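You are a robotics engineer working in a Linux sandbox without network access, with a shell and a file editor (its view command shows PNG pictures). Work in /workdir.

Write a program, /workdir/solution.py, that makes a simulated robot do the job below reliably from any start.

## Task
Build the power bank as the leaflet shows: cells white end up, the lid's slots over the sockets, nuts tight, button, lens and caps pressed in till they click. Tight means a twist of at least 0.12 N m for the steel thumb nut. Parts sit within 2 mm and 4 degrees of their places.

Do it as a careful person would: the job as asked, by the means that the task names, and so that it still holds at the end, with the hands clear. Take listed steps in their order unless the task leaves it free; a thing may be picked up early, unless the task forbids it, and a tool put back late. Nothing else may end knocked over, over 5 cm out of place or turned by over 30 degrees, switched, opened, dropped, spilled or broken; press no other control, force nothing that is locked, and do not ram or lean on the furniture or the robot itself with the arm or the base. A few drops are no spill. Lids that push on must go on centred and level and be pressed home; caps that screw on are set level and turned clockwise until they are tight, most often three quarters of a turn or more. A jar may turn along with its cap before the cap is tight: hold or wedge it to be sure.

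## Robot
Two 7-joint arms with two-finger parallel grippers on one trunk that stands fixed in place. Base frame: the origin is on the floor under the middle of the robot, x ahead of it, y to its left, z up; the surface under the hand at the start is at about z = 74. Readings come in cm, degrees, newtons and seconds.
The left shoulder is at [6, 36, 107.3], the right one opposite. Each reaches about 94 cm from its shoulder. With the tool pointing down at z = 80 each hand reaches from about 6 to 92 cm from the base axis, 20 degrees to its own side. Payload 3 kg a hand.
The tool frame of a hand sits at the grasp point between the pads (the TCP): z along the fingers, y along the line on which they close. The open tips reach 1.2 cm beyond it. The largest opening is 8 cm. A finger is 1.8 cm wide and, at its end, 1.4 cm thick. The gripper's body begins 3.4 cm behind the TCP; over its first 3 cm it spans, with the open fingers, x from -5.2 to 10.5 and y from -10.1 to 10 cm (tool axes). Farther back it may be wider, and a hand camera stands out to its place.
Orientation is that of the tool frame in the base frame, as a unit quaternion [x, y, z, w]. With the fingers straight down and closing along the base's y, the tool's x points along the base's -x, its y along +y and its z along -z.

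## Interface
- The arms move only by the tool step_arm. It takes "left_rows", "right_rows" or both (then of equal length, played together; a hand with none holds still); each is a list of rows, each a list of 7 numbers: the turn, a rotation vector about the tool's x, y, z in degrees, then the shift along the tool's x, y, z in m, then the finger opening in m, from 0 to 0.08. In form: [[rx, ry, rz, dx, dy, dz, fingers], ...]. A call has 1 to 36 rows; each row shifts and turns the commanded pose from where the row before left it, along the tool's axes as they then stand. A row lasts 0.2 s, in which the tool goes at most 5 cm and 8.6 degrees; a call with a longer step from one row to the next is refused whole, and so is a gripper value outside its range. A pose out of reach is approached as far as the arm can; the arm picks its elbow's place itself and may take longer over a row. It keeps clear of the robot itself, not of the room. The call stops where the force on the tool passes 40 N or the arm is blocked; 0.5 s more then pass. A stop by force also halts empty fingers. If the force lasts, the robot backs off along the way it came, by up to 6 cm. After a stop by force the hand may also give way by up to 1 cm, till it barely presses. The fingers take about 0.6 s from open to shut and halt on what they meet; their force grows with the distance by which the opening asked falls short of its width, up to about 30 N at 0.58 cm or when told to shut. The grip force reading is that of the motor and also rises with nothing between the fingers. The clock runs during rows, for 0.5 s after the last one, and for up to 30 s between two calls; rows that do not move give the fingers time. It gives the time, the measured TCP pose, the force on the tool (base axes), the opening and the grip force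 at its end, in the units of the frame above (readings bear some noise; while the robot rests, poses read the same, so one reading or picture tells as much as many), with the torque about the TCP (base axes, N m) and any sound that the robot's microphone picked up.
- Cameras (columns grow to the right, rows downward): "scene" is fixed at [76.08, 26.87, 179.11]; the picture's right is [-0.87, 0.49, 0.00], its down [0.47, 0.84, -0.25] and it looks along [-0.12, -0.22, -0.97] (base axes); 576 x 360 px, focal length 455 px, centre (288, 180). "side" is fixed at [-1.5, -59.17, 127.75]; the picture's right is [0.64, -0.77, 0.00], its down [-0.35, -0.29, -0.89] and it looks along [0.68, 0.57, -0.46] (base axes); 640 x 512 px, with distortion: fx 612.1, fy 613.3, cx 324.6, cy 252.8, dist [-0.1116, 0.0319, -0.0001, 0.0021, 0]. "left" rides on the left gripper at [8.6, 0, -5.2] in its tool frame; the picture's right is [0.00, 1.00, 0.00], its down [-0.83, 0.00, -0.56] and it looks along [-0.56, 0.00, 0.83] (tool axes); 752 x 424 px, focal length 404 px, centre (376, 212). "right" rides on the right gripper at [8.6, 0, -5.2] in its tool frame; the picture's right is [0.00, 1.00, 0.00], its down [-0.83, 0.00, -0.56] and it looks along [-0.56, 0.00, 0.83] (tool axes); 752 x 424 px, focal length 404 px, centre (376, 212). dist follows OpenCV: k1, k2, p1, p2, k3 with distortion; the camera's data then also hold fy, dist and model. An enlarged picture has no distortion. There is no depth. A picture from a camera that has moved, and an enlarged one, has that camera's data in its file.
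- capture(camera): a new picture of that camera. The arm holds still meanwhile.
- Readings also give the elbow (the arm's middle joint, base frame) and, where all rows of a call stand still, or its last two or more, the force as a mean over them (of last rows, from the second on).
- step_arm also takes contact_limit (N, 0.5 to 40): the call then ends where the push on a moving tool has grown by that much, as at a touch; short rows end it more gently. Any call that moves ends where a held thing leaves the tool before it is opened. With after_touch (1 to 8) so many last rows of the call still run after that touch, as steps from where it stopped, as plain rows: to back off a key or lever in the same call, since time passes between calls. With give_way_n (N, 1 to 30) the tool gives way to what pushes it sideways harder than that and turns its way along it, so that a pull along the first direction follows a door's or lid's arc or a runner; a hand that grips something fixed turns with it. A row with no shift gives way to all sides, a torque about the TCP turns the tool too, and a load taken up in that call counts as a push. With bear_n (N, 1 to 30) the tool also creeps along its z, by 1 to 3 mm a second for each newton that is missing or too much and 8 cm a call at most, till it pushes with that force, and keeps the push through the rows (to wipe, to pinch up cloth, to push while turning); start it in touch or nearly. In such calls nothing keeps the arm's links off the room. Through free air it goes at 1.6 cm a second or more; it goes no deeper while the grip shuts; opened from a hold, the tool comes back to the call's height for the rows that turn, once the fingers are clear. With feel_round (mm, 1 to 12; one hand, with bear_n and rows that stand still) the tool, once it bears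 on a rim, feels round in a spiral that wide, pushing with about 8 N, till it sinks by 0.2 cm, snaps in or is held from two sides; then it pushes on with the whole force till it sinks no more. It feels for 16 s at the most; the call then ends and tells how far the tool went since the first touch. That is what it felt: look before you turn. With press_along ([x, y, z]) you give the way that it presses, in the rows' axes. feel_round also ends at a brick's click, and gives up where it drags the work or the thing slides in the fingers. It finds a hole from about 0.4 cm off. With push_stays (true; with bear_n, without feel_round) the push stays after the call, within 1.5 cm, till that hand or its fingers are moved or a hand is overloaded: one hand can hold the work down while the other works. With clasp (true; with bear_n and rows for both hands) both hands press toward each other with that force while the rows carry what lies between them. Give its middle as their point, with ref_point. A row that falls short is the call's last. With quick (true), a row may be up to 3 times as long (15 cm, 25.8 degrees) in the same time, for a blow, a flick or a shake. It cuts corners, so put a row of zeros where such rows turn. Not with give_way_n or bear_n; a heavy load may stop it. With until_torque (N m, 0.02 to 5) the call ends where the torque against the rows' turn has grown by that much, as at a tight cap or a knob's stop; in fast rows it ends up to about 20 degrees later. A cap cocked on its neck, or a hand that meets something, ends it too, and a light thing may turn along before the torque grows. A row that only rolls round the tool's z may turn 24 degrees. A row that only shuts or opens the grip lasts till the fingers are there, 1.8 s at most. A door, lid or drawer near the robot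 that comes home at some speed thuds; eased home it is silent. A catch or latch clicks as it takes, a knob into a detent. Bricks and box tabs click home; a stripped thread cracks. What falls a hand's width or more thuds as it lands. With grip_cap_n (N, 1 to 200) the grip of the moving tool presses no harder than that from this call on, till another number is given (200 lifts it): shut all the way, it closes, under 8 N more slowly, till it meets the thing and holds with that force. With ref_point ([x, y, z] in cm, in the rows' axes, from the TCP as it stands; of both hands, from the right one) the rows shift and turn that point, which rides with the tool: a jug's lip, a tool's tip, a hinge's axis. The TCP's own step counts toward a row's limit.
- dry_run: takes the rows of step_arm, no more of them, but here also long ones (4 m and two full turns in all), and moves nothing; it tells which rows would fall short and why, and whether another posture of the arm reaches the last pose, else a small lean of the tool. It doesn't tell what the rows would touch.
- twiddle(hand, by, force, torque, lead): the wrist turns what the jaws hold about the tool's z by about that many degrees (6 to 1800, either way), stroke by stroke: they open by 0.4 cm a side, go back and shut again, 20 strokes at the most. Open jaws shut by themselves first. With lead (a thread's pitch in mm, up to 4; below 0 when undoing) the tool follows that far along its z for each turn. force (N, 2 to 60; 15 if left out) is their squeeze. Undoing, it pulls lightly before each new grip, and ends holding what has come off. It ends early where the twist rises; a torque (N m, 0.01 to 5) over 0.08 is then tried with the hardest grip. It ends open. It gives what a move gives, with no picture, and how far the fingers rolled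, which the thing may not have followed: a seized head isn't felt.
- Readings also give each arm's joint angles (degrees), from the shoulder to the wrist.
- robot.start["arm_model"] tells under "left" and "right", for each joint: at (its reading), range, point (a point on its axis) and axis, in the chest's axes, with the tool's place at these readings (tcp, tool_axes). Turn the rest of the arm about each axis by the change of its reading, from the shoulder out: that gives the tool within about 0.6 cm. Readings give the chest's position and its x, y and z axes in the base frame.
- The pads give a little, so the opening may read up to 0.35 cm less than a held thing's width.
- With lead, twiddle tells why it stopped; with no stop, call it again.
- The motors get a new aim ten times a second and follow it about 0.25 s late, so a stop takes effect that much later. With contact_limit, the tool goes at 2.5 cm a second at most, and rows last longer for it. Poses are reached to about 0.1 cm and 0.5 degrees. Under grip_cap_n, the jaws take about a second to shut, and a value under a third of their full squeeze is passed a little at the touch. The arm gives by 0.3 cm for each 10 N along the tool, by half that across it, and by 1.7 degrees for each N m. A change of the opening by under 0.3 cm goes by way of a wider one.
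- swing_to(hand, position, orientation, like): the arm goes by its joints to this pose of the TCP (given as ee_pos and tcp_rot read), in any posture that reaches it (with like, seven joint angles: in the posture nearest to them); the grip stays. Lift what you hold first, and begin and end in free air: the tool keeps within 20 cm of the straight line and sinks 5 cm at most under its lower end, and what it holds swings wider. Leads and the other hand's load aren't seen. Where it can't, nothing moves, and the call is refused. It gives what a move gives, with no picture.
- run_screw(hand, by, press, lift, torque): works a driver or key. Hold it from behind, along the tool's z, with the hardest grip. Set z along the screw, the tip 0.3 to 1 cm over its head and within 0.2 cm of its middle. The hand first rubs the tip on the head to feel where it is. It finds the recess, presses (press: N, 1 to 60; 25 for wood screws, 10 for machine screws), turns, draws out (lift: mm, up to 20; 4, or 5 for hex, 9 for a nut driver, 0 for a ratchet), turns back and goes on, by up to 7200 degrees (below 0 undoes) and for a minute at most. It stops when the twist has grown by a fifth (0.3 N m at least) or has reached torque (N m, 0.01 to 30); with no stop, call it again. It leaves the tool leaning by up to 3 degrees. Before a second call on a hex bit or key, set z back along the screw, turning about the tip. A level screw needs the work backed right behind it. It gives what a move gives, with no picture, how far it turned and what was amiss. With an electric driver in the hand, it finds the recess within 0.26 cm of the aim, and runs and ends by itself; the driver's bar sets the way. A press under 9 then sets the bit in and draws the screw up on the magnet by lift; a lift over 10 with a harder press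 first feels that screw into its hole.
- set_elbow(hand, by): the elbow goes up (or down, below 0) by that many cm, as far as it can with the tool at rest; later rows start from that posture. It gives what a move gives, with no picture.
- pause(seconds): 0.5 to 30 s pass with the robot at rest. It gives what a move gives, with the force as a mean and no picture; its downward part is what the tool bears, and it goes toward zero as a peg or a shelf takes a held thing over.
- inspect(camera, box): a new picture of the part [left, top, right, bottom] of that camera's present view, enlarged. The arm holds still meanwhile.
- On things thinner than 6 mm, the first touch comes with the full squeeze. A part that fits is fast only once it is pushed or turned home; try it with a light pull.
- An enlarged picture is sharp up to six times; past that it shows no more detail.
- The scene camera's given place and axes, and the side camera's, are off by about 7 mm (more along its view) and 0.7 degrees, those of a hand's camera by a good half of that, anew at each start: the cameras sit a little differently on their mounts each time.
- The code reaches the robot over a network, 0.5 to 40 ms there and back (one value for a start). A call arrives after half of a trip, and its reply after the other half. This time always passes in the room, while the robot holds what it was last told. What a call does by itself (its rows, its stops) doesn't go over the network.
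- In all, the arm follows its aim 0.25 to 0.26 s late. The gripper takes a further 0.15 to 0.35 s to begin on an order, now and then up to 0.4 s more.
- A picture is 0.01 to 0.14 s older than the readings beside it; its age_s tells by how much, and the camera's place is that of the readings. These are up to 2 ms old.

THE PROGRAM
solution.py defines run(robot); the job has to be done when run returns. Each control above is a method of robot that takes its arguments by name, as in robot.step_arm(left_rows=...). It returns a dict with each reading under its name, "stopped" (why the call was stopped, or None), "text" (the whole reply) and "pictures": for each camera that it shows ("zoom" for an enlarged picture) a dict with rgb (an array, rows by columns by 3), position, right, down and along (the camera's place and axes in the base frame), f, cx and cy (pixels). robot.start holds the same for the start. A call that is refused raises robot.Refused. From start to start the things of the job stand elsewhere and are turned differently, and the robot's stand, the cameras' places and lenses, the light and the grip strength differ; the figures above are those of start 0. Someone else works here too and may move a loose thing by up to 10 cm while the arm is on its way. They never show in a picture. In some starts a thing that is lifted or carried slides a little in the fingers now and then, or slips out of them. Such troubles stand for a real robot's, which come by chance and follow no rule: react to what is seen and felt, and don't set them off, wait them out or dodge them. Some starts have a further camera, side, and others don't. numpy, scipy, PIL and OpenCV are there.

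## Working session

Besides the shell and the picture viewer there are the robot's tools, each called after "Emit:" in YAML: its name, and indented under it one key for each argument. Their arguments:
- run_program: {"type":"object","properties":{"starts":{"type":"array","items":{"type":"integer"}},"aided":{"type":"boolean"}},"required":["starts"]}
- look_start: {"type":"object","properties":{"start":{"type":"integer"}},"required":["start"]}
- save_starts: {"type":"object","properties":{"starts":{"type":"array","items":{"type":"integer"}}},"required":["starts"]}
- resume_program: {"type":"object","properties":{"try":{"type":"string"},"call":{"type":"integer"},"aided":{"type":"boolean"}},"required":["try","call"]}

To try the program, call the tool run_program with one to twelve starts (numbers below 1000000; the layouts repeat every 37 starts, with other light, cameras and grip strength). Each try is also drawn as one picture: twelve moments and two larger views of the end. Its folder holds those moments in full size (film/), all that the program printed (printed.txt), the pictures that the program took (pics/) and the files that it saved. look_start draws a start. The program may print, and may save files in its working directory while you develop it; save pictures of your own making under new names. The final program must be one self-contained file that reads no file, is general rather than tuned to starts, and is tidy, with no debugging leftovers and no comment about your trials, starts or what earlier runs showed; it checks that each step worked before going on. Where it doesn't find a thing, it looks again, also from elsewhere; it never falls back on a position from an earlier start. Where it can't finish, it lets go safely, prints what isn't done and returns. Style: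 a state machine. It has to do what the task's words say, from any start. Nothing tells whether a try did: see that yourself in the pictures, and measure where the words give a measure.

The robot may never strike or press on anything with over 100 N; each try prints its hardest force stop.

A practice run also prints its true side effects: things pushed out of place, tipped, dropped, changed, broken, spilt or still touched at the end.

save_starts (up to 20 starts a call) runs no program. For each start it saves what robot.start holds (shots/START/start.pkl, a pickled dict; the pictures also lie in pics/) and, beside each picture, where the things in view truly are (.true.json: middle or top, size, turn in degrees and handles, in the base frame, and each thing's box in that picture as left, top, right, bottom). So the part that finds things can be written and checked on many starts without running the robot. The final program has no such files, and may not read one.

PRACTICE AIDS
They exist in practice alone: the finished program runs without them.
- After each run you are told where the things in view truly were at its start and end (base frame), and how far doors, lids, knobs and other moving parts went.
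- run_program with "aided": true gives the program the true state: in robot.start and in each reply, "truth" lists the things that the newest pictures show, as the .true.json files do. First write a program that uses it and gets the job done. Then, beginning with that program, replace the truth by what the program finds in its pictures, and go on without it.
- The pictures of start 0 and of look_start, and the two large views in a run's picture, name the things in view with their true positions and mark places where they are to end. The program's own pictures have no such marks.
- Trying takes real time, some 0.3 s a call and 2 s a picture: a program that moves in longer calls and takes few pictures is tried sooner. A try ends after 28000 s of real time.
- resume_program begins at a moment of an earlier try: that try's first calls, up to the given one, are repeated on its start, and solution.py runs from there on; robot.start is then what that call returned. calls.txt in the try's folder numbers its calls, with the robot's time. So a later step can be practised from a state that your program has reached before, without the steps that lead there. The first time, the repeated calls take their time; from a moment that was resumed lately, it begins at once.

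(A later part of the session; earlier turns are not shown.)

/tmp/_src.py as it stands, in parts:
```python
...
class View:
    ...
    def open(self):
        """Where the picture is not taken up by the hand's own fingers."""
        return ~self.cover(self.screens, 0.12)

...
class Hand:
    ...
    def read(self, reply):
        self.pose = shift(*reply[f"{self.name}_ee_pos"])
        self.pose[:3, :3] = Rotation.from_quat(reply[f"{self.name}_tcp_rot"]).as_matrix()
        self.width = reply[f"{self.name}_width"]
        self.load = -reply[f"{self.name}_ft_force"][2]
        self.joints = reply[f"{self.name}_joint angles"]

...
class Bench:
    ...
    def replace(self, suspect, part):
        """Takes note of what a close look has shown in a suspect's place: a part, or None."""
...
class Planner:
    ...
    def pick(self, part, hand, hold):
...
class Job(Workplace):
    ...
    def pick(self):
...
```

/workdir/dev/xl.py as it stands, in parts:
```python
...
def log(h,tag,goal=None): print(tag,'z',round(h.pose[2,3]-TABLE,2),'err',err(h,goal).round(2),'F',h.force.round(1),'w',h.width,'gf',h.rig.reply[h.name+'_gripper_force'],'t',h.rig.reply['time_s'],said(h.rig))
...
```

Emit:
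run_program:
  starts: [319,320,321,322,323,324,325,326]
  aided: true

```text
start 319: the program ran to its end; ended at 1617 s after 980 calls; force stops 0; side effects: none; picture: runs/051_start319/film.png
truly, at the start (base frame, cm): lithium cell middle [50.2, 13.9, 77.2], turned 84.0 degrees; lithium cell middle [60.4, 14.9, 77.6], turned -35.0 degrees; lithium cell middle [61.0, 10.5, 77.6], turned 12.0 degrees; lithium cell middle [62.8, 2.9, 77.2], turned 171.0 degrees; lithium cell middle [79.4, 7.8, 77.2], turned -19.0 degrees; lithium cell middle [65.2, 15.5, 77.6], turned 153.0 degrees; lithium cell middle [65.8, 11.2, 77.6], turned -160.0 degrees; lithium cell middle [62.1, -2.3, 77.2], turned -146.0 degrees; upright charging board middle [76.2, -32.0, 77.4], turned -90.0 degrees; contact bar middle [51.4, -19.7, 74.4], turned -119.0 degrees; contact bar middle [61.6, -57.6, 74.4], turned -172.0 degrees; socket board middle [67.5, -32.0, 76.7], turned -90.0 degrees; aluminium sleeve middle [41.1, -5.3, 77.9], turned 47.0 degrees; power bank lid middle [74.5, -46.0, 76.5], turned -90.0 degrees; steel thumb nut middle [72.0, -22.1, 74.9], turned 91.0 degrees; steel thumb nut middle [82.6, -34.3, 74.6], turned 51.0 degrees
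truly, at the end (base frame, cm): lithium cell middle [70.6, -18.2, 78.3], turned 23.0 degrees; lithium cell middle [67.4, -11.8, 78.3], turned -88.0 degrees; lithium cell middle [70.6, -16.1, 78.3], turned 33.0 degrees; lithium cell middle [70.6, -14.0, 78.3], turned -174.0 degrees; lithium cell middle [67.3, -16.1, 78.3], turned -53.0 degrees; lithium cell middle [67.3, -14.0, 78.3], turned 129.0 degrees; lithium cell middle [67.4, -18.2, 78.3], turned 101.0 degrees; lithium cell middle [70.6, -11.9, 78.3], turned -79.0 degrees; upright charging board middle [69.1, -15.0, 78.1], turned -91.0 degrees; contact bar middle [70.6, -15.0, 81.4], turned -90.0 degrees; contact bar middle [67.4, -15.0, 81.4], turned -90.0 degrees; socket board middle [69.0, -15.0, 82.4], turned -91.0 degrees; aluminium sleeve middle [69.0, -15.0, 79.0], turned 89.0 degrees; power bank lid middle [69.0, -15.0, 83.2], turned -90.0 degrees; steel thumb nut middle [69.0, -18.8, 84.2], turned 66.0 degrees; steel thumb nut middle [69.0, -11.2, 84.2], turned 65.0 degrees
The power bank is built.
judge
1616s calls 979 cpu 110 MB 406; #521 the sleeve is not where it was seen; #663 the right hand didn't get hold of the nut; #720 the left hand didn't get hold of the nut

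start 320: the program ran to its end; ended at 1966 s after 1221 calls; force stops 0; side effects: none; picture: runs/051_start320/film.png
truly, at the start (base frame, cm): lithium cell middle [59.5, 22.0, 77.2], turned -22.0 degrees; lithium cell middle [48.3, 7.2, 77.2], turned 151.0 degrees; lithium cell middle [65.6, 10.8, 77.6], turned 4.0 degrees; lithium cell middle [59.0, 7.6, 77.2], turned -170.0 degrees; lithium cell middle [69.3, 25.5, 77.2], turned -122.0 degrees; lithium cell middle [70.4, 15.2, 77.6], turned 145.0 degrees; lithium cell middle [75.3, 7.1, 77.2], turned 32.0 degrees; lithium cell middle [88.2, -10.9, 77.2], turned 160.0 degrees; upright charging board middle [81.2, -27.0, 77.4], turned -90.0 degrees; contact bar middle [92.1, -39.7, 74.4], turned 148.0 degrees; contact bar middle [49.4, -38.0, 74.4], turned -169.0 degrees; socket board middle [72.5, -27.0, 76.7], turned -90.0 degrees; aluminium sleeve middle [83.8, 9.9, 77.9], turned 156.0 degrees; power bank lid middle [79.5, -41.0, 76.5], turned -90.0 degrees; steel thumb nut middle [65.4, -32.6, 76.0], turned -141.0 degrees; steel thumb nut middle [49.3, -27.0, 74.6], turned 112.0 degrees
truly, at the end (base frame, cm): lithium cell middle [75.7, -8.9, 78.3], turned -22.0 degrees; lithium cell middle [75.6, -6.8, 78.3], turned 62.0 degrees; lithium cell middle [75.7, -11.0, 78.3], turned 5.0 degrees; lithium cell middle [75.7, -13.2, 78.3], turned 131.0 degrees; lithium cell middle [72.3, -6.9, 78.3], turned 134.0 degrees; lithium cell middle [72.4, -8.9, 78.3], turned 147.0 degrees; lithium cell middle [72.4, -13.2, 78.3], turned 2.0 degrees; lithium cell middle [72.4, -11.0, 78.3], turned 82.0 degrees; upright charging board middle [74.1, -10.0, 78.1], turned -90.0 degrees;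 contact bar middle [72.4, -10.0, 81.4], turned 91.0 degrees; contact bar middle [75.6, -10.0, 81.4], turned -90.0 degrees; socket board middle [74.0, -10.0, 82.4], turned -89.0 degrees; aluminium sleeve middle [74.0, -10.0, 79.0], turned 90.0 degrees; power bank lid middle [74.0, -9.9, 83.2], turned -90.0 degrees; steel thumb nut middle [74.0, -6.2, 84.2], turned -140.0 degrees; steel thumb nut middle [74.0, -13.8, 84.2], turned 80.0 degrees
The power bank is built.
judge
1966s calls 1220 cpu 148 MB 424; #939 the right hand didn't get hold of the cap; #997 the right hand didn't get hold of the cap; #1061 the right hand didn't get hold of the cap

start 321: the program ran to its end; ended at 1231 s after 949 calls; force stops 0; side effects: none; picture: runs/051_start321/film.png
truly, at the start (base frame, cm): lithium cell middle [54.2, 28.7, 77.2], turned -107.0 degrees; lithium cell middle [49.4, 13.2, 77.6], turned -44.0 degrees; lithium cell middle [49.3, 8.8, 77.6], turned 3.0 degrees; lithium cell middle [62.2, 1.4, 77.2], turned -99.0 degrees; lithium cell middle [62.0, 31.0, 77.2], turned 126.0 degrees; lithium cell middle [54.2, 13.2, 77.6], turned 144.0 degrees; lithium cell middle [68.1, 16.8, 77.2], turned 43.0 degrees; lithium cell middle [78.4, -7.5, 77.2], turned 179.0 degrees; upright charging board middle [76.2, -22.0, 77.4], turned -90.0 degrees; contact bar middle [52.7, -6.3, 74.4], turned 82.0 degrees; contact bar middle [60.7, -55.2, 74.4], turned -16.0 degrees; socket board middle [67.5, -22.0, 76.7], turned -90.0 degrees; aluminium sleeve middle [75.5, 12.7, 77.9], turned 98.0 degrees; power bank lid middle [74.5, -36.0, 76.5], turned -90.0 degrees; steel thumb nut middle [62.0, -6.4, 74.6], turned -98.0 degrees; steel thumb nut middle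 [64.1, -49.0, 74.6], turned -41.0 degrees
truly, at the end (base frame, cm): lithium cell middle [70.7, -6.1, 78.3], turned -137.0 degrees; lithium cell middle [67.4, -6.0, 78.3], turned -38.0 degrees; lithium cell middle [67.4, -8.2, 78.3], turned -179.0 degrees; lithium cell middle [70.6, -8.2, 78.3], turned -173.0 degrees; lithium cell middle [70.6, -3.9, 78.3], turned 81.0 degrees; lithium cell middle [67.4, -4.0, 78.3], turned 128.0 degrees; lithium cell middle [70.7, -1.9, 78.3], turned 73.0 degrees; lithium cell middle [67.3, -1.8, 78.3], turned 120.0 degrees; upright charging board middle [69.1, -5.0, 78.1], turned -90.0 degrees; contact bar middle [70.7, -5.0, 81.4], turned 90.0 degrees; contact bar middle [67.4, -5.0, 81.4], turned 90.0 degrees; socket board middle [69.0, -5.0, 82.4], turned -90.0 degrees; aluminium sleeve middle [68.9, 11.9, 77.0], turned 98.0 degrees; power bank lid middle [74.5, -36.0, 76.5], turned -90.0 degrees; steel thumb nut middle [62.0, -6.4, 74.6], turned -98.0 degrees; steel thumb nut middle [64.1, -49.0, 74.6], turned -41.0 degrees
Stopped because the right hand met something on its way down to the sleeve. Not put in: 1 x sleeve, 1 x lid, 2 x nut, 1 x button, 1 x lens, 2 x cap.
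1231s calls 948 cpu 244 MB 404; #296 the right hand was stopped on its way: stopped in row 13 (right hand): the ; #533 the left hand was stopped on its way: stopped in row 7 (left hand): the hel; #594 the right hand met something on its way down to the sleeve; #657 the right hand met something on its way down to the sleeve; #714 the right hand met something on its way down to the sleeve; #771 the right hand met something on its way down to the sleeve; #829 the right hand met something on its way down to the sleeve; #886 the right hand met something on its way down to the sleeve

start 322: the program ran to its end; ended at 1393 s after 755 calls; force stops 0; side effects: none; picture: runs/051_start322/film.png
truly, at the start (base frame, cm): lithium cell middle [44.3, 17.3, 77.2], turned -80.0 degrees; lithium cell middle [48.1, 12.1, 77.2], turned -143.0 degrees; lithium cell middle [62.8, 19.7, 77.6], turned -2.0 degrees; lithium cell middle [54.4, 6.0, 77.2], turned -166.0 degrees; lithium cell middle [60.4, 34.3, 77.2], turned 16.0 degrees; lithium cell middle [68.0, 23.6, 77.6], turned 139.0 degrees; lithium cell middle [67.5, 19.2, 77.6], turned -174.0 degrees; lithium cell middle [58.1, -3.4, 77.2], turned 93.0 degrees; upright charging board middle [76.2, -22.0, 77.4], turned -90.0 degrees; contact bar middle [45.5, -30.8, 74.4], turned -144.0 degrees; contact bar middle [57.7, -19.5, 75.8], turned 117.0 degrees; socket board middle [67.5, -22.0, 76.7], turned -90.0 degrees; aluminium sleeve middle [78.5, 25.1, 77.9], turned -75.0 degrees; power bank lid middle [74.5, -36.0, 76.5], turned -90.0 degrees; steel thumb nut middle [63.1, -35.3, 76.0], turned 11.0 degrees; steel thumb nut middle [78.4, -5.8, 74.6], turned 148.0 degrees
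truly, at the end (base frame, cm): lithium cell middle [70.6, -4.0, 78.3], turned -96.0 degrees; lithium cell middle [67.4, -1.9, 78.3], turned 141.0 degrees; lithium cell middle [67.4, -8.1, 78.3], turned 49.0 degrees; lithium cell middle [70.6, -6.1, 78.3], turned -167.0 degrees; lithium cell middle [70.7, -1.9, 78.3], turned 32.0 degrees; lithium cell middle [67.3, -4.0, 78.3], turned 117.0 degrees; lithium cell middle [67.3, -6.1, 78.3], turned 176.0 degrees; lithium cell middle [70.6, -8.2, 78.3], turned 63.0 degrees; upright charging board middle [69.0, -5.0, 78.1], turned -91.0 degrees; contact bar middle [70.6, -5.0, 81.4], turned -90.0 degrees; contact bar middle [67.4, -5.1, 81.4], turned 90.0 degrees; socket board middle [69.0, -5.0, 82.4], turned -90.0 degrees; aluminium sleeve middle [69.0, -5.0, 79.0], turned -90.0 degrees; power bank lid middle [69.0, -5.0, 83.2], turned -90.0 degrees; steel thumb nut middle [69.0, -1.2, 84.2], turned 2.0 degrees; steel thumb nut middle [69.0, -8.8, 84.2], turned -6.0 degrees
The power bank is built.
judge
1393s calls 754 cpu 68 MB 371

start 323: the program ran to its end; ended at 1435 s after 853 calls; force stops 0; side effects: none; picture: runs/051_start323/film.png
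truly, at the start (base frame, cm): lithium cell middle [61.4, 32.1, 77.2], turned -60.0 degrees; lithium cell middle [43.8, 10.2, 77.2], turned -136.0 degrees; lithium cell middle [54.0, 8.5, 77.2], turned -148.0 degrees; lithium cell middle [60.6, 11.4, 77.6], turned 51.0 degrees; lithium cell middle [70.7, 25.7, 77.2], turned 9.0 degrees; lithium cell middle [65.4, 20.2, 77.6], turned 145.0 degrees; lithium cell middle [76.2, 13.3, 77.2], turned 106.0 degrees; lithium cell middle [79.4, 8.9, 77.2], turned 130.0 degrees; upright charging board middle [76.2, -22.0, 77.4], turned -90.0 degrees; contact bar middle [54.2, -4.3, 74.4], turned -82.0 degrees; contact bar middle [48.6, -28.5, 74.4], turned 172.0 degrees; socket board middle [67.5, -22.0, 76.7], turned -90.0 degrees; aluminium sleeve middle [78.0, 31.1, 77.9], turned -84.0 degrees; power bank lid middle [74.5, -36.0, 76.5], turned -90.0 degrees; steel thumb nut middle [72.9, -28.8, 76.0], turned -78.0 degrees; steel thumb nut middle [79.7, -47.4, 74.6], turned -122.0 degrees
truly, at the end (base frame, cm): lithium cell middle [70.6, -6.0, 78.3], turned -105.0 degrees; lithium cell middle [70.6, -8.1, 78.3], turned 164.0 degrees; lithium cell middle [70.7, -1.8, 78.3], turned -103.0 degrees; lithium cell middle [67.4, -8.2, 78.3], turned -52.0 degrees; lithium cell middle [67.4, -1.9, 78.3], turned 69.0 degrees; lithium cell middle [67.4, -4.0, 78.3], turned 130.0 degrees; lithium cell middle [70.7, -3.9, 78.3], turned 76.0 degrees; lithium cell middle [67.4, -6.1, 78.3], turned 117.0 degrees; upright charging board middle [68.9, -5.0, 78.1], turned -90.0 degrees; contact bar middle [70.6, -5.0, 81.4], turned -90.0 degrees; contact bar middle [67.4, -5.0, 81.4], turned -90.0 degrees; socket board middle [69.0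, -5.0, 82.4], turned -91.0 degrees; aluminium sleeve middle [69.0, -5.0, 79.0], turned -90.0 degrees; power bank lid middle [69.0, -5.0, 83.2], turned -90.0 degrees; steel thumb nut middle [69.0, -1.2, 84.2], turned -80.0 degrees; steel thumb nut middle [69.0, -8.8, 84.2], turned -112.0 degrees
The power bank is built.
judge
1436s calls 852 cpu 65 MB 370; #629 the right hand didn't get hold of the button

start 324: the program ran to its end; ended at 1557 s after 853 calls; force stops 0; side effects: none; picture: runs/051_start324/film.png
truly, at the start (base frame, cm): lithium cell middle [62.1, 23.0, 77.2], turned -171.0 degrees; lithium cell middle [46.1, 15.6, 77.6], turned -13.0 degrees; lithium cell middle [48.3, 11.7, 77.6], turned 34.0 degrees; lithium cell middle [51.2, -6.3, 77.2], turned 117.0 degrees; lithium cell middle [72.5, 23.8, 77.2], turned -7.0 degrees; lithium cell middle [50.3, 18.0, 77.6], turned 175.0 degrees; lithium cell middle [52.5, 14.1, 77.6], turned -138.0 degrees; lithium cell middle [57.7, -3.0, 77.2], turned 12.0 degrees; upright charging board middle [79.7, -22.1, 77.4], turned -88.0 degrees; contact bar middle [40.5, -29.6, 74.4], turned -105.0 degrees; contact bar middle [79.9, -7.5, 74.4], turned -64.0 degrees; socket board middle [71.1, -22.4, 76.7], turned -88.0 degrees; aluminium sleeve middle [70.6, 12.1, 77.9], turned 111.0 degrees; power bank lid middle [78.5, -36.2, 76.5], turned -88.0 degrees; steel thumb nut middle [61.6, 4.8, 74.6], turned -32.0 degrees; steel thumb nut middle [62.2, -8.4, 74.6], turned 30.0 degrees
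truly, at the end (base frame, cm): lithium cell middle [70.7, -1.9, 78.3], turned -141.0 degrees; lithium cell middle [67.4, -4.0, 78.3], turned -13.0 degrees; lithium cell middle [67.4, -8.1, 78.3], turned -57.0 degrees; lithium cell middle [70.6, -8.2, 78.3], turned 71.0 degrees; lithium cell middle [70.6, -6.1, 78.3], turned -38.0 degrees; lithium cell middle [67.4, -6.0, 78.3], turned 162.0 degrees; lithium cell middle [67.4, -1.8, 78.3], turned 146.0 degrees; lithium cell middle [70.6, -3.9, 78.3], turned 26.0 degrees; upright charging board middle [69.1, -5.0, 78.1], turned -91.0 degrees; contact bar middle [67.4, -5.0, 81.4], turned -90.0 degrees; contact bar middle [70.7, -5.0, 81.4], turned -90.0 degrees; socket board middle [69.0, -5.0, 82.4], turned -91.0 degrees; aluminium sleeve middle [69.0, -5.0, 79.0], turned 90.0 degrees; power bank lid middle [69.0, -5.0, 83.2], turned -91.0 degrees; steel thumb nut middle [69.0, -1.2, 84.2], turned -64.0 degrees; steel thumb nut middle [69.0, -8.8, 84.2], turned 70.0 degrees
The power bank is built.
judge
1557s calls 852 cpu 108 MB 410

start 325: the program ran to its end; ended at 1556 s after 892 calls; force stops 0; side effects: none; picture: runs/051_start325/film.png
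truly, at the start (base frame, cm): lithium cell middle [46.6, 36.6, 77.2], turned 89.0 degrees; lithium cell middle [66.2, 28.5, 77.6], turned -52.0 degrees; lithium cell middle [65.5, 24.1, 77.6], turned -5.0 degrees; lithium cell middle [59.1, 17.7, 77.2], turned 138.0 degrees; lithium cell middle [59.4, 38.8, 77.2], turned 72.0 degrees; lithium cell middle [71.0, 27.7, 77.6], turned 136.0 degrees; lithium cell middle [70.3, 23.4, 77.6], turned -177.0 degrees; lithium cell middle [57.5, 1.6, 77.2], turned -111.0 degrees; upright charging board middle [76.2, -12.0, 77.4], turned -90.0 degrees; contact bar middle [46.5, -14.5, 74.4], turned 170.0 degrees; contact bar middle [59.0, -13.7, 75.8], turned 45.0 degrees; socket board middle [67.5, -12.0, 76.7], turned -90.0 degrees; aluminium sleeve middle [91.6, 30.9, 77.9], turned 157.0 degrees; power bank lid middle [74.5, -26.0, 76.5], turned -90.0 degrees; steel thumb nut middle [61.9, 4.0, 74.6], turned -132.0 degrees; steel thumb nut middle [46.0, -37.8, 74.6], turned 68.0 degrees
truly, at the end (base frame, cm): lithium cell middle [70.7, 8.1, 78.3], turned 88.0 degrees; lithium cell middle [67.4, 6.0, 78.3], turned -75.0 degrees; lithium cell middle [67.3, 4.0, 78.3], turned -27.0 degrees; lithium cell middle [70.7, 6.0, 78.3], turned 108.0 degrees; lithium cell middle [70.6, 1.8, 78.3], turned 118.0 degrees; lithium cell middle [67.4, 8.1, 78.3], turned -170.0 degrees; lithium cell middle [67.3, 1.9, 78.3], turned -138.0 degrees; lithium cell middle [70.6, 3.9, 78.3], turned -142.0 degrees; upright charging board middle [69.1, 5.0, 78.1], turned -91.0 degrees; contact bar middle [67.3, 5.0, 81.4], turned -91.0 degrees; contact bar middle [70.6, 5.0, 81.4], turned 90.0 degrees; socket board middle [69.0, 5.0, 82.4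], turned -91.0 degrees; aluminium sleeve middle [69.0, 5.0, 79.0], turned 89.0 degrees; power bank lid middle [69.0, 5.0, 83.2], turned -91.0 degrees; steel thumb nut middle [69.0, 1.2, 84.2], turned 114.0 degrees; steel thumb nut middle [69.1, 8.8, 84.2], turned 55.0 degrees
The power bank is built.
judge
1556s calls 891 cpu 77 MB 377

start 326: the program ran to its end; ended at 1711 s after 1107 calls; force stops 0; side effects: none; picture: runs/051_start326/film.png
truly, at the start (base frame, cm): lithium cell middle [67.9, 45.6, 77.2], turned 110.0 degrees; lithium cell middle [60.6, 30.2, 77.6], turned -43.0 degrees; lithium cell middle [60.6, 25.8, 77.6], turned 4.0 degrees; lithium cell middle [53.0, 11.8, 77.2], turned -12.0 degrees; lithium cell middle [76.5, 31.7, 77.2], turned 88.0 degrees; lithium cell middle [65.4, 30.2, 77.6], turned 145.0 degrees; lithium cell middle [65.4, 25.8, 77.6], turned -168.0 degrees; lithium cell middle [64.2, 14.4, 77.2], turned -138.0 degrees; upright charging board middle [76.2, -12.0, 77.4], turned -90.0 degrees; contact bar middle [57.3, -16.6, 75.8], turned -156.0 degrees; contact bar middle [89.5, -18.9, 74.4], turned -130.0 degrees; socket board middle [67.5, -12.0, 76.7], turned -90.0 degrees; aluminium sleeve middle [79.7, 16.6, 77.9], turned -99.0 degrees; power bank lid middle [74.5, -26.0, 76.5], turned -90.0 degrees; steel thumb nut middle [60.1, -1.5, 74.6], turned -113.0 degrees; steel thumb nut middle [52.4, 3.0, 74.6], turned -126.0 degrees
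truly, at the end (base frame, cm): lithium cell middle [70.7, 1.8, 78.3], turned 140.0 degrees; lithium cell middle [67.3, 3.9, 78.3], turned -75.0 degrees; lithium cell middle [67.4, 8.1, 78.3], turned 64.0 degrees; lithium cell middle [70.7, 3.9, 78.3], turned -82.0 degrees; lithium cell middle [70.6, 8.1, 78.3], turned 103.0 degrees; lithium cell middle [67.4, 6.1, 78.3], turned 120.0 degrees; lithium cell middle [67.4, 1.8, 78.3], turned -122.0 degrees; lithium cell middle [70.7, 6.0, 78.3], turned -168.0 degrees; upright charging board middle [68.9, 5.0, 78.1], turned -90.0 degrees; contact bar middle [70.6, 5.0, 81.4], turned -90.0 degrees; contact bar middle [67.4, 4.9, 81.4], turned -90.0 degrees; socket board middle [69.0, 5.0, 82.4], turned -90.0 degrees; aluminium sleeve middle [69.0, 5.0, 79.0], turned -90.0 degrees; power bank lid middle [69.0, 5.0, 83.2], turned -90.0 degrees; steel thumb nut middle [69.0, 1.2, 84.2], turned -129.0 degrees; steel thumb nut middle [69.0, 8.8, 84.2], turned -156.0 degrees
The power bank is built.
judge
1711s calls 1106 cpu 97 MB 429; #190 the right hand was stopped on its way: stopped in row 12 (right hand): the ; #758 the left hand was stopped on its way: stopped in row 5 (left hand): the hel; #820 the right hand didn't get hold of the button; #881 the right hand didn't get hold of the button
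```

```bash
cd /workdir; export OMP_NUM_THREADS=1; dev/ev 051_start321 520 660 | cut -c1-220; W=170 dev/lg 051_start321 524 534;  W=170 dev/lg 051_start321 586 595
```

```text
 look#524 hover sleeve score 0.74 moved [0.04 0.02 0.01 -0.06 0. -0.19]
 route ('sleeve', '+z', ([68.98, -5. , 78.98])) carryLt0y-90o6.87^0.00c0.9
 #533 695s step L13 72.88,6.10,18.96 err[3.89 11.03 0.85] F[-1.4 -2.3 1.4] w2.98  @row 7: the held thing left the tool
!! SETBACK the left hand was stopped on its way: @row 7: the held thing left the tool
== #533 695s recover sleeve(12)
== #569 710s take_stock sleeve(12)
 stock cap+z@81.8,-17.7:0.98 cap+z@81.7,-23.1:0.90 lid+z@74.5,-36.0:0.85 nut+z@64.1,-49.0:0.82 butt-z@79.9,-0.7:0.76 lens-z@57.7,-43.8:0.74 nut+z@62.0,-6.4:0.70 slee+y@69.0,11.8:0.54 missing []
 look#584 examine sleeve score 0.79 moved [-7.73 -0.93 -0.01 0.14 0.08 -179.97]
 route ('sleeve', '+y', ([68.98, 11.84, 76.98])) pickRt50y-173o1.60^0.00c5.3 > put_downRt40y75o1.60^0.00c4.3 > pickRt0y165o7.37^0.00c0.4 > carryRt0y90o6.87^0.00c0.8
 look#592 hover sleeve score 0.86 moved [0.07 -0.03 0. 0. 0.01 0.29]
!! SETBACK the right hand met something on its way down to the sleeve
== #594 786s recover sleeve(12)
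== #632 804s take_stock sleeve(12)
 stock lid+z@74.5,-36.0:0.89 butt-z@79.9,-0.7:0.73 nut+z@62.0,-6.4:0.68 nut+z@64.1,-49.0:0.65 lens-z@57.7,-43.8:0.64 cap+z@81.8,-17.7:0.56 cap+z@81.7,-23.1:0.45 slee+y@69.0,11.8:0.32 missing []
 look#647 examine sleeve score 0.79 moved [-0. -0. -0.01 -0.08 -0.01 0.03]
 route ('sleeve', '+y', ([68.96, 11.84, 76.99])) pickRt50y-173o1.60^0.00c5.3 > put_downRt40y75o1.60^0.00c4.3 > pickRt0y165o7.37^0.00c0.4 > carryRt0y90o6.87^0.00c0.8
 look#655 hover sleeve score 0.86 moved [0.05 -0.03 0. 0.01 0.02 0.03]
!! SETBACK the right hand met something on its way down to the sleeve
== #657 884s recover sleeve(12)
 look#524 hover sleeve score 0.74 moved [0.04 0.02 0.01 -0.06 0. -0.19]
 #525 685s step L3 75.63,12.74,10.77 err[0.1 -0.01 -0.04] F[-0.1 -0.3 -0.2] w7.38 q14,48,6,79,-6,53,-61 
 #526 687s step L7 75.51,12.70,7.28 err[-0.02 -0.05 -0.03] F[0.9 -0.4 0.2] w7.38 q14,52,6,79,-6,50,-61 cl4.0 
 #527 688s step L5 75.57,12.69,6.91 err[0.04 -0.06 0.1 ] F[0.1 -0.3 0.3] w7.38 q14,52,6,78,-6,50,-61 cl4.0 
 #528 689s step L2 75.50,12.81,6.79 err[-0.03 0.06 -0.02] F[0.4 -0.7 0.5] w7.38 q14,52,6,79,-6,50,-61 cl4.0 
 #529 691s step L1 75.51,12.81,6.79 err[-0.02 0.06 -0.02] F[0.2 -0.2 0.1] w5.99 q14,52,6,79,-6,50,-61 {'grip_cap_n': 25.0} 
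 #530 692s step L3 75.46,12.78,7.87 err[-0.07 0.03 -0.14] F[-0.1 -0.5 -1.8] w5.99 q14,51,6,79,-6,50,-61 
 #531 693s step L2 75.63,12.71,10.72 err[0.1 -0.04 -0.09] F[0.4 0.2 -1.5] w5.99 q14,48,6,79,-6,53,-61 
== #531 693s cpu68 plan sleeve(12)
 route ('sleeve', '+z', ([68.98, -5. , 78.98])) carryLt0y-90o6.87^0.00c0.9
== #531 693s cpu68 carry sleeve(12)
 #533 695s step L13 72.88,6.10,18.96 err[3.89 11.03 0.85] F[-1.4 -2.3 1.4] w2.98 q18,42,9,79,-7,60,-58 @row 7: the held thing left the tool
!! SETBACK the left hand was stopped on its way: @row 7: the held thing left the tool
== #533 695s cpu68 recover sleeve(12)
== #533 695s cpu68 survey sleeve(12)
 #534 698s swin L0 41.93,48.02,33.97 err[-30.95 41.92 15.01] F[0.7 0. 0. ] w0.01 q-17,-30,-1,147,-1,63,-18 
 #586 773s swin L0 41.98,48.02,33.98 err[-30.6 31.89 15.28] F[0. -0.4 -0.5] w8.01 q-18,-30,-1,147,-1,63,-18 
 #588 775s step L5 42.00,48.01,33.99 err[0. 0.01 -0.01] F[0. -0.2 0.2] w8.01 q-18,-30,-1,147,-1,63,-18 
 #589 778s swin R0 58.27,-3.09,25.11 err[16.27 44.91 -8.89] F[-0.5 0.3 -0.2] w8.0 q58,10,-28,129,-44,13,-58 
 #591 783s step R14 65.19,16.13,10.01 err[0.01 0.02 -0.19] F[-0. 0.2 -0.3] w2.97 q62,54,-28,86,-63,13,-75 
 look#592 hover sleeve score 0.86 moved [0.07 -0.03 0. 0. 0.01 0.29]
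 #593 784s step R3 65.22,16.10,10.13 err[-0.01 0.01 -0.07] F[-0.2 0.2 -0.2] w1.77 q62,54,-28,86,-63,12,-75 
 #594 786s step R12 65.25,16.17,7.48 err[0.02 0.08 3.22] F[0.1 0.4 0.4] w1.59 q62,58,-28,83,-64,12,-72 cl4.0 @row 8: TOUCH
!! SETBACK the right hand met something on its way down to the sleeve
== #594 786s cpu106 recover sleeve(12)
 #595 787s step R5 65.06,16.00,14.34 err[-0.19 -0.17 -0.16] F[0.6 -0.4 0.5] w1.59 q61,48,-26,89,-63,14,-80 
== #595 787s cpu106 survey sleeve(12)
```

```bash
cd /workdir; export OMP_NUM_THREADS=1; python dev/lk.py 051_start321:584,592; grep -n -A10 "def sleeve_shape" src/c_models.py
```

```text
101:def sleeve_shape():
102-    shape = Shape(0.25)
103-    for z in (0, 7.73):
104-        shape.rectangle(0, 0, z, 9.57, 5.97, corner=0.55).rectangle(0, 0, z, 9.2, 5.6, corner=0.4)
105-    for s in (-1, 1):
106-        shape.block(0, s * 2.892, 0, 7.73, 9.1, 0.185).block(s * 4.692, 0, 0, 7.73, 0.185, 5.5)
107-        for t in (-1, 1):
108-            shape.barrel(s * 4.435, t * 2.635, 0, 7.73, 0.35, rims=(0, 0))
109-    return shape
110-
111-
```

View /workdir/v/a.png

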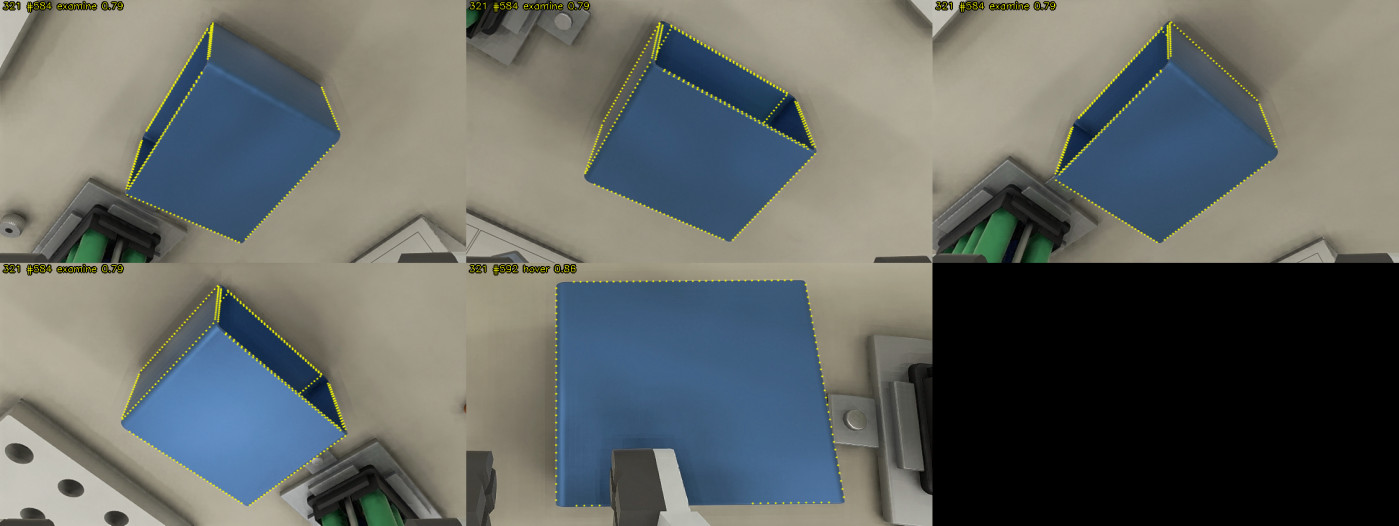

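```bash
cd /workdir; export OMP_NUM_THREADS=1; for a in "319 655 664" "319 712 721" "320 930 940" "320 988 998" "320 1052 1062" "323 620 630" "326 811 821" "326 872 882"; do set -- $a; echo "--- $1"; awk -v a=$2 '/^== #/{n=substr($2,2)+0} /route/{if(n<=a+3) r=$0} END{print r}' runs/051_start$1/log.txt | cut -c1-200; W=130 dev/lg 051_start$1 $2 $3 | grep -v "swin\|^==" | cut -c1-140 | tail -8; done
```

```text
--- 319
  route ('nut', '+y', array([54.64, -9.65, 74.87])) pickRt0y120o2.52^0.00c2.0 > hand_overLt45y-60o3.00^0.00c6.8 > put_downLt0y-90o3.20^0.00c3.0 > pickRt0y75o3.20^0.00c0.0 > carryRt0y60o3.20^0.00c0.0
 #658 1037s step R3 55.22,-10.62,10.23 err[-0.01 0.05 0.03] F[0. 0.1 0.1] w2.5 q0,25,26,126,-20,33,-79 
 #659 1041s step R17 55.26,-10.63,2.21 err[0.03 0.04 0.08] F[0.1 -0.3 1.1] w2.5 q5,36,19,123,-27,25,-74 cl4.0 
 #660 1042s step R5 55.20,-10.61,1.72 err[-0.03 0.06 0.09] F[-0. -0.2 -0. ] w2.5 q6,36,19,123,-27,25,-74 cl4.0 
 #661 1044s step R2 55.19,-10.71,1.61 err[-0.04 -0.04 -0.02] F[-0.7 0.6 0. ] w2.5 q6,36,19,123,-27,25,-74 cl4.0 
 #662 1045s step R1 55.19,-10.71,1.61 err[-0.04 -0.04 -0.02] F[-0.1 -0.4 -0.3] w0.02 q6,36,19,123,-27,25,-74 {'grip_cap_n': 25.0} 
 #663 1046s step R3 55.19,-10.71,1.61 err[-0.04 -0.04 -0.02] F[0.1 -0. 0. ] w2.49 q6,36,19,123,-27,25,-74 
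!! SETBACK the right hand didn't get hold of the nut
 #664 1048s step R8 55.22,-10.75,14.52 err[-0.01 -0.08 0.02] F[-0.7 -0.8 -0.6] w2.49 q-2,19,29,126,-15,38,-82 
--- 319
  route ('nut', '+y', array([52.11, -7.01, 74.87])) pickLt18y34o2.52^0.00c3.1 > hand_overRt54y90o3.00^0.00c6.7 > carryRt0y60o3.20^0.00c0.0
 #715 1094s step L2 50.80,-7.88,10.19 err[-0.07 -0.07 -0.01] F[0.3 -0.3 0. ] w2.5 q70,34,-24,112,-9,34,91 
 #716 1098s step L17 50.82,-7.86,1.98 err[-0.05 -0.05 -0.03] F[0.2 -0.4 1.2] w2.5 q68,44,-22,109,-7,27,92 cl4.0 
 #717 1099s step L5 50.78,-7.90,1.46 err[-0.09 -0.09 -0.05] F[-0.4 0.6 0.2] w2.5 q68,45,-21,109,-7,27,92 cl4.0 
 #718 1100s step L2 50.84,-7.75,1.46 err[-0.03 0.06 -0.05] F[-0.8 1.2 0.5] w2.5 q68,45,-21,109,-7,27,92 cl4.0 
 #719 1102s step L1 50.84,-7.74,1.46 err[-0.03 0.07 -0.05] F[-0. -0. -0.] w0.01 q68,45,-21,109,-7,27,92 {'grip_cap_n': 25.0} 
 #720 1103s step L3 50.84,-7.75,1.46 err[-0.03 0.06 -0.05] F[-0.1 -0. -0. ] w2.5 q68,45,-21,109,-7,27,92 
!! SETBACK the left hand didn't get hold of the nut
 #721 1106s step L8 50.86,-7.70,14.44 err[-0.01 0.11 -0.06] F[0. 0.3 0.7] w2.5 q71,29,-25,113,-10,39,90 
--- 320
  route ('cap', '+z', array([52.06, -3.82, 74.68])) pickRt0y-0o2.37^0.00c0.4 > carryRt0y89o1.41^0.00c2.1
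 #934 1647s step R5 52.14,-4.03,1.93 err[0.07 -0.13 0.01] F[0.1 -0.2 0.3] w2.41 q34,34,1,122,-1,23,35 cl4.0 
 #935 1648s step R2 52.03,-3.81,1.96 err[-0.04 0.09 0.04] F[0. -1.1 -0.3] w2.41 q34,34,1,122,-1,23,35 cl4.0 
 #936 1649s step R2 52.04,-3.80,1.86 err[-0.03 0.1 -0.06] F[-0.6 -0.9 1.1] w2.41 q34,35,1,122,-1,23,35 cl4.0 
 #937 1650s step R2 52.01,-3.91,1.97 err[-0.06 -0.01 0.05] F[0.1 -0.1 0. ] w2.41 q34,34,1,122,-1,23,35 cl4.0 
 #938 1651s step R1 52.01,-3.91,1.97 err[-0.06 -0.01 0.05] F[-0.2 0.1 -0.1] w0.02 q34,34,1,122,-1,23,35 {'grip_cap_n': 25.0} 
 #939 1653s step R3 52.01,-3.91,1.97 err[-0.06 -0.01 0.05] F[0.2 0.1 0.1] w2.38 q34,34,1,122,-1,23,35 
!! SETBACK the right hand didn't get hold of the cap
 #940 1655s step R8 52.06,-3.83,14.37 err[-0.01 0.07 -0.13] F[0.8 -0.7 0.4] w2.38 q34,18,1,125,-1,37,34 
--- 320
  route ('cap', '+y', array([47.26,  0.79, 74.43])) pickRt0y70o2.62^0.00c2.5 > hand_overLt48y-90o2.78^0.00c7.5 > put_downLt7y-90o2.98^0.00c3.3 > pickRt0y0o2.37^0.00c0.4 > carryRt0y89o1.41^0.00c2.1
 #992 1699s step R2 46.92,-0.18,10.21 err[0.01 -0.06 0.01] F[1. -0.6 0.6] w2.63 q46,21,-4,129,3,30,-30 
 #993 1703s step R17 46.89,-0.25,1.93 err[-0.02 -0.13 0.13] F[-0.3 -0.4 -0.1] w2.63 q44,33,-2,126,4,21,-31 cl4.0 
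 #994 1705s step R5 46.89,-0.21,1.40 err[-0.02 -0.09 0.1 ] F[-0.2 -0.4 -0.2] w2.63 q44,34,-2,126,4,21,-31 cl4.0 
 #995 1706s step R2 46.92,-0.11,1.28 err[0.01 0.01 -0.02] F[0.4 -0.5 -0.6] w2.63 q44,34,-2,126,4,21,-31 cl4.0 
 #996 1707s step R1 46.92,-0.11,1.28 err[0.01 0.01 -0.02] F[0.1 -0. -0.2] w0.0 q44,34,-2,126,4,21,-31 {'grip_cap_n': 25.0} 
 #997 1708s step R3 46.92,-0.11,1.28 err[0.01 0.01 -0.02] F[0. -0. -0.2] w2.6 q44,34,-2,126,4,21,-31 
!! SETBACK the right hand didn't get hold of the cap
 #998 1710s step R8 46.68,-0.20,14.69 err[-0.23 -0.08 0.19] F[-0.4 -0.6 0.8] w2.6 q44,15,-3,129,2,36,-29 
--- 320
  route ('cap', '+y', array([47.82,  1.48, 74.47])) pickRt0y15o2.62^0.00c2.7 > hand_overLt49y-90o2.78^0.00c7.5 > put_downLt7y-90o2.98^0.00c3.3 > pickRt0y0o2.37^0.00c0.4 > carryRt0y89o1.41^0.00c2.1
 #1056 1764s step R3 46.96,1.34,10.21 err[0.07 0.11 0.01] F[0. -0.1 0.3] w2.64 q40,22,2,126,-2,32,29 
 #1057 1768s step R17 46.75,1.18,1.88 err[-0.14 -0.05 0.08] F[1.3 0. -0.4] w2.64 q41,34,2,124,-2,22,30 cl4.0 
 #1058 1770s step R5 46.89,1.33,1.39 err[-0. 0.1 0.09] F[0.1 -0.2 -0.1] w2.64 q41,34,2,124,-2,22,30 cl4.0 
 #1059 1770s step R2 46.95,1.20,1.30 err[0.06 -0.03 -0. ] F[0.7 0.3 -0.2] w2.64 q40,34,2,124,-2,22,30 cl4.0 
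 #1060 1772s step R1 46.95,1.20,1.30 err[0.06 -0.03 -0. ] F[-0.1 0.1 0. ] w0.01 q40,34,2,124,-2,22,30 {'grip_cap_n': 25.0} 
 #1061 1773s step R3 46.95,1.20,1.30 err[0.06 -0.03 -0. ] F[-0. 0. -0.1] w2.61 q40,34,2,124,-2,22,30 
!! SETBACK the right hand didn't get hold of the cap
 #1062 1775s step R8 46.92,1.38,14.45 err[0.03 0.15 -0.05] F[-0.2 0.7 -0.4] w2.61 q40,17,3,126,-2,37,29 
--- 323
  route ('button', '-z', array([ 61.52, -12.41,  74.68])) pickRt0y75o2.09^0.00c0.3 > hand_overLt90y0o2.50^0.00c4.3 > carryLt0y-75o2.70^0.00c0.3
 #624 1143s step R3 61.32,-12.74,10.20 err[-0.11 0.04 0. ] F[-0.1 -0.2 0.4] w2.06 q7,29,16,116,-13,36,-43 
 #625 1147s step R16 61.40,-12.81,2.63 err[-0.03 -0.03 0.06] F[0.6 -1.5 0.2] w2.06 q10,39,12,114,-16,29,-41 cl4.0 
 #626 1149s step R5 61.53,-12.82,2.07 err[0.1 -0.04 -0. ] F[0.2 0.1 -0.1] w2.06 q10,40,12,113,-17,29,-41 cl4.0 
 #627 1150s step R2 61.36,-12.78,2.07 err[-0.07 0. -0. ] F[0.5 -0.2 1.2] w2.06 q10,39,12,114,-17,29,-41 cl4.0 
 #628 1151s step R1 61.36,-12.78,2.07 err[-0.07 0. -0. ] F[0.1 0.1 0.2] w0.03 q10,39,12,114,-17,29,-41 {'grip_cap_n': 25.0} 
 #629 1152s step R3 61.36,-12.78,2.07 err[-0.07 0. -0. ] F[0.2 0.1 0. ] w2.08 q10,39,12,114,-17,29,-41 
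!! SETBACK the right hand didn't get hold of the button
 #630 1154s step R8 61.32,-12.64,14.44 err[-0.11 0.14 -0.06] F[0.5 0.3 0.2] w2.08 q6,24,17,116,-11,41,-44 
--- 326
  route ('button', '+y', array([52.68, -6.07, 74.61])) pickRt0y88o2.09^0.00c1.9 > hand_overLt48y-90o2.50^0.00c6.9 > carryLt7y-75o2.70^0.00c0.3
 #815 1345s step R17 52.61,-7.02,1.96 err[-0.04 0.02 0.1 ] F[0.5 0.8 0.6] w2.1 q31,33,1,125,-2,22,-55 cl4.0 
 #816 1346s step R5 52.49,-7.10,1.44 err[-0.16 -0.06 0.08] F[-0.1 -0.2 -0.2] w2.1 q31,34,1,125,-2,21,-55 cl4.0 
 #817 1347s step R2 52.61,-7.05,1.44 err[-0.04 -0.01 0.08] F[-0.1 -0.4 -0.1] w2.1 q31,34,1,125,-2,21,-55 cl4.0 
 #818 1348s step R2 52.61,-7.05,1.32 err[-0.04 -0.01 -0.04] F[-0.7 -0.1 -0.5] w2.1 q31,34,1,125,-2,21,-55 cl4.0 
 #819 1349s step R1 52.61,-7.05,1.32 err[-0.04 -0.01 -0.04] F[-0.1 -0.2 -0.2] w0.0 q31,34,1,125,-2,21,-55 {'grip_cap_n': 25.0} 
 #820 1351s step R3 52.61,-7.05,1.32 err[-0.04 -0.01 -0.04] F[-0.1 -0. -0.1] w2.1 q31,34,1,125,-2,21,-55 
!! SETBACK the right hand didn't get hold of the button
 #821 1353s step R8 52.77,-7.09,14.30 err[0.12 -0.05 -0.2 ] F[0.6 0.6 0.8] w2.1 q31,17,1,127,0,36,-56 
--- 326
  route ('button', '+y', array([51.08, -2.68, 74.61])) pickRt0y-26o2.09^0.00c2.3 > hand_overLt48y-90o2.50^0.00c6.9 > carryLt7y-75o2.70^0.00c0.3
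 #876 1401s step R3 50.18,-2.34,10.16 err[-0.03 -0.08 -0.04] F[0.3 0. -0.2] w2.09 q36,22,1,126,-1,31,64 
 #877 1405s step R17 50.17,-2.24,1.96 err[-0.04 0.02 0.1 ] F[-1. 0.1 0. ] w2.09 q37,34,1,124,-1,22,64 cl4.0 
 #878 1406s step R5 50.25,-2.27,1.48 err[0.04 -0.01 0.12] F[0.3 -0.1 0. ] w2.09 q37,35,0,123,-1,22,64 cl4.0 
 #879 1407s step R2 50.27,-2.23,1.31 err[0.06 0.03 -0.05] F[0.6 0.3 0.2] w2.09 q37,35,0,123,-1,22,64 cl4.0 
 #880 1408s step R1 50.27,-2.23,1.31 err[0.06 0.03 -0.05] F[-0. -0.2 0.1] w0.0 q37,35,0,123,-1,22,64 {'grip_cap_n': 25.0} 
 #881 1410s step R3 50.27,-2.23,1.31 err[0.06 0.03 -0.05] F[-0.2 -0.2 0. ] w2.1 q37,35,0,123,-1,22,64 
!! SETBACK the right hand didn't get hold of the button
 #882 1412s step R8 49.95,-2.23,14.42 err[-0.26 0.03 -0.08] F[-0.2 -0.2 0.5] w2.1 q37,17,1,126,0,36,64 
```

```bash
cd /workdir; cat > /tmp/picks.py <<'E'
import glob,re,sys,collections
import numpy as np
S=collections.defaultdict(list)
for f in sorted(glob.glob('/workdir/runs/0[45]*/log.txt')):
    L=open(f).read().split('\n')
    for i,l in enumerate(L):
        m=re.match(r"  route \('([a-z ]+)', '(\S+)', array\(\[(.*?)\]\)\) pick(.)t(\d+)y\S+?o(\S+?)\^\S+?c(\d+\.\d)",l)
        if m and m[1] in('nut','cap','button','lens') and float(m[7])<13:
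            out='?';w=None
            for k in L[i+1:i+40]:
                if 'grip_cap' in k:
                    w=float(re.search(r' w(\S+)',k)[1]); p=np.array(list(map(float,re.search(r'[LR]1 (\S+)',k)[1].split(','))))
                if k.startswith('!!'): out=k[11:60]; break
                if k.startswith('  route'): out='ok'; break
            if w is None: continue
            c=np.array(list(map(float,m[3].split(','))))
            off=np.linalg.norm(p[:2]-c[:2])
            md=m[2][:2] if m[2][1]=='z' and '~' not in m[2] else 'side'+('~' if '~' in m[2] else '')
            S[m[1],md,m[6],'off' if off>.25 and int(m[5])<5 else 'tilt' if int(m[5])>=5 else ''].append((f.split('/')[-2].replace('_start',':'),out=='ok',w,round(off,2),round(p[2],2)))
for k,v in sorted(S.items()):
    bad=[x for x in v if not x[1]]
    print(*k,f'{len(v)-len(bad)}/{len(v)}',*[f'{x[0]} w{x[2]} off{x[3]} z{x[4]};' for x in bad],('OK: '+' '.join(f'{x[0]} off{x[3]} z{x[4]};' for x in v if x[1])[:200]) if k[1].startswith('side') or bad else '')
E
python /tmp/picks.py | cut -c1-420
```

```text
button -z 1.59 tilt 1/1 
button -z 2.09  23/23 
button -z 2.09 off 0/1 051:323 w0.03 off0.4 z2.07; OK: 
button -z 2.09 tilt 6/7 049:309 w0.02 off0.63 z2.06; OK: 044:299 off0.12 z2.22; 044:301 off0.12 z2.34; 044:304 off0.17 z2.32; 050:313 off0.11 z2.24; 051:319 off0.07 z2.28; 051:322 off0.23 z2.09;
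button side 2.09 off 0/2 051:326 w0.0 off0.98 z1.32; 051:326 w0.0 off0.93 z1.31; OK: 
button side 2.09 tilt 1/1 OK: 051:326 off1.4 z1.45;
cap +z 1.87  1/1 
cap +z 2.37  45/48 049:305 w0.0 off0.04 z1.83; 049:308 w0.0 off0.04 z1.88; 051:320 w0.02 off0.1 z1.97; OK: 040:257 off0.09 z1.92; 040:257 off0.04 z1.91; 043:261 off0.04 z1.88; 044:298 off0.07 z1.94; 044:298 off0.03 z1.92; 044:299 off0.04 z1.81; 044:301 off0.07 z1.89; 044:303 off0.05 z1.89; 044:303 off0.05 
cap +z 2.37 off 3/3 
cap +z 2.37 tilt 5/5 
cap +z 2.48 tilt 1/1 
cap +z 2.98 tilt 4/4 
cap -z 1.86  1/1 
cap -z 1.86 tilt 1/1 
cap -z 2.62  2/2 
cap side 2.62 off 5/8 049:308 w0.01 off0.97 z1.32; 051:320 w0.0 off0.96 z1.28; 051:320 w0.01 off0.91 z1.3; OK: 049:305 off0.98 z1.3; 049:308 off1.03 z1.27; 049:308 off1.12 z1.39; 049:309 off1.05 z1.28; 051:320 off0.97 z1.27;
cap side 2.98 off 1/1 OK: 051:320 off0.93 z1.34;
lens -z 1.44  1/1 
lens -z 2.40  24/24 
lens -z 2.40 tilt 6/6 
lens side 2.40 off 1/1 OK: 044:302 off1.07 z1.6;
lens side~ 2.50 tilt 1/1 OK: 049:309 off1.01 z1.66;
lens side~ 3.00 tilt 1/1 OK: 044:302 off0.95 z1.59;
nut +z 3.20  61/62 044:304 w1.7 off0.05 z1.35; OK: 040:253 off0.03 z2.73; 040:256 off0.11 z1.4; 040:256 off0.04 z1.44; 040:257 off0.03 z1.41; 040:257 off0.03 z1.38; 044:297 off0.02 z2.82; 044:298 off0.04 z2.81; 044:298 off0.04 z1.4; 044:299 off0.05 z1
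nut +z 3.20 tilt 7/7 
nut -z 2.52 tilt 1/1 
nut side 2.52 off 1/2 051:319 w0.02 off1.19 z1.61; OK: 050:316 off1.24 z1.6;
nut side 2.52 tilt 1/2 051:319 w0.01 off1.46 z1.46; OK: 051:319 off1.56 z1.52;
nut side 3.20 off 1/1 OK: 040:253 off0.7 z1.62;
nut side~ 2.70 tilt 1/1 OK: 050:316 off0.8 z1.92;
```

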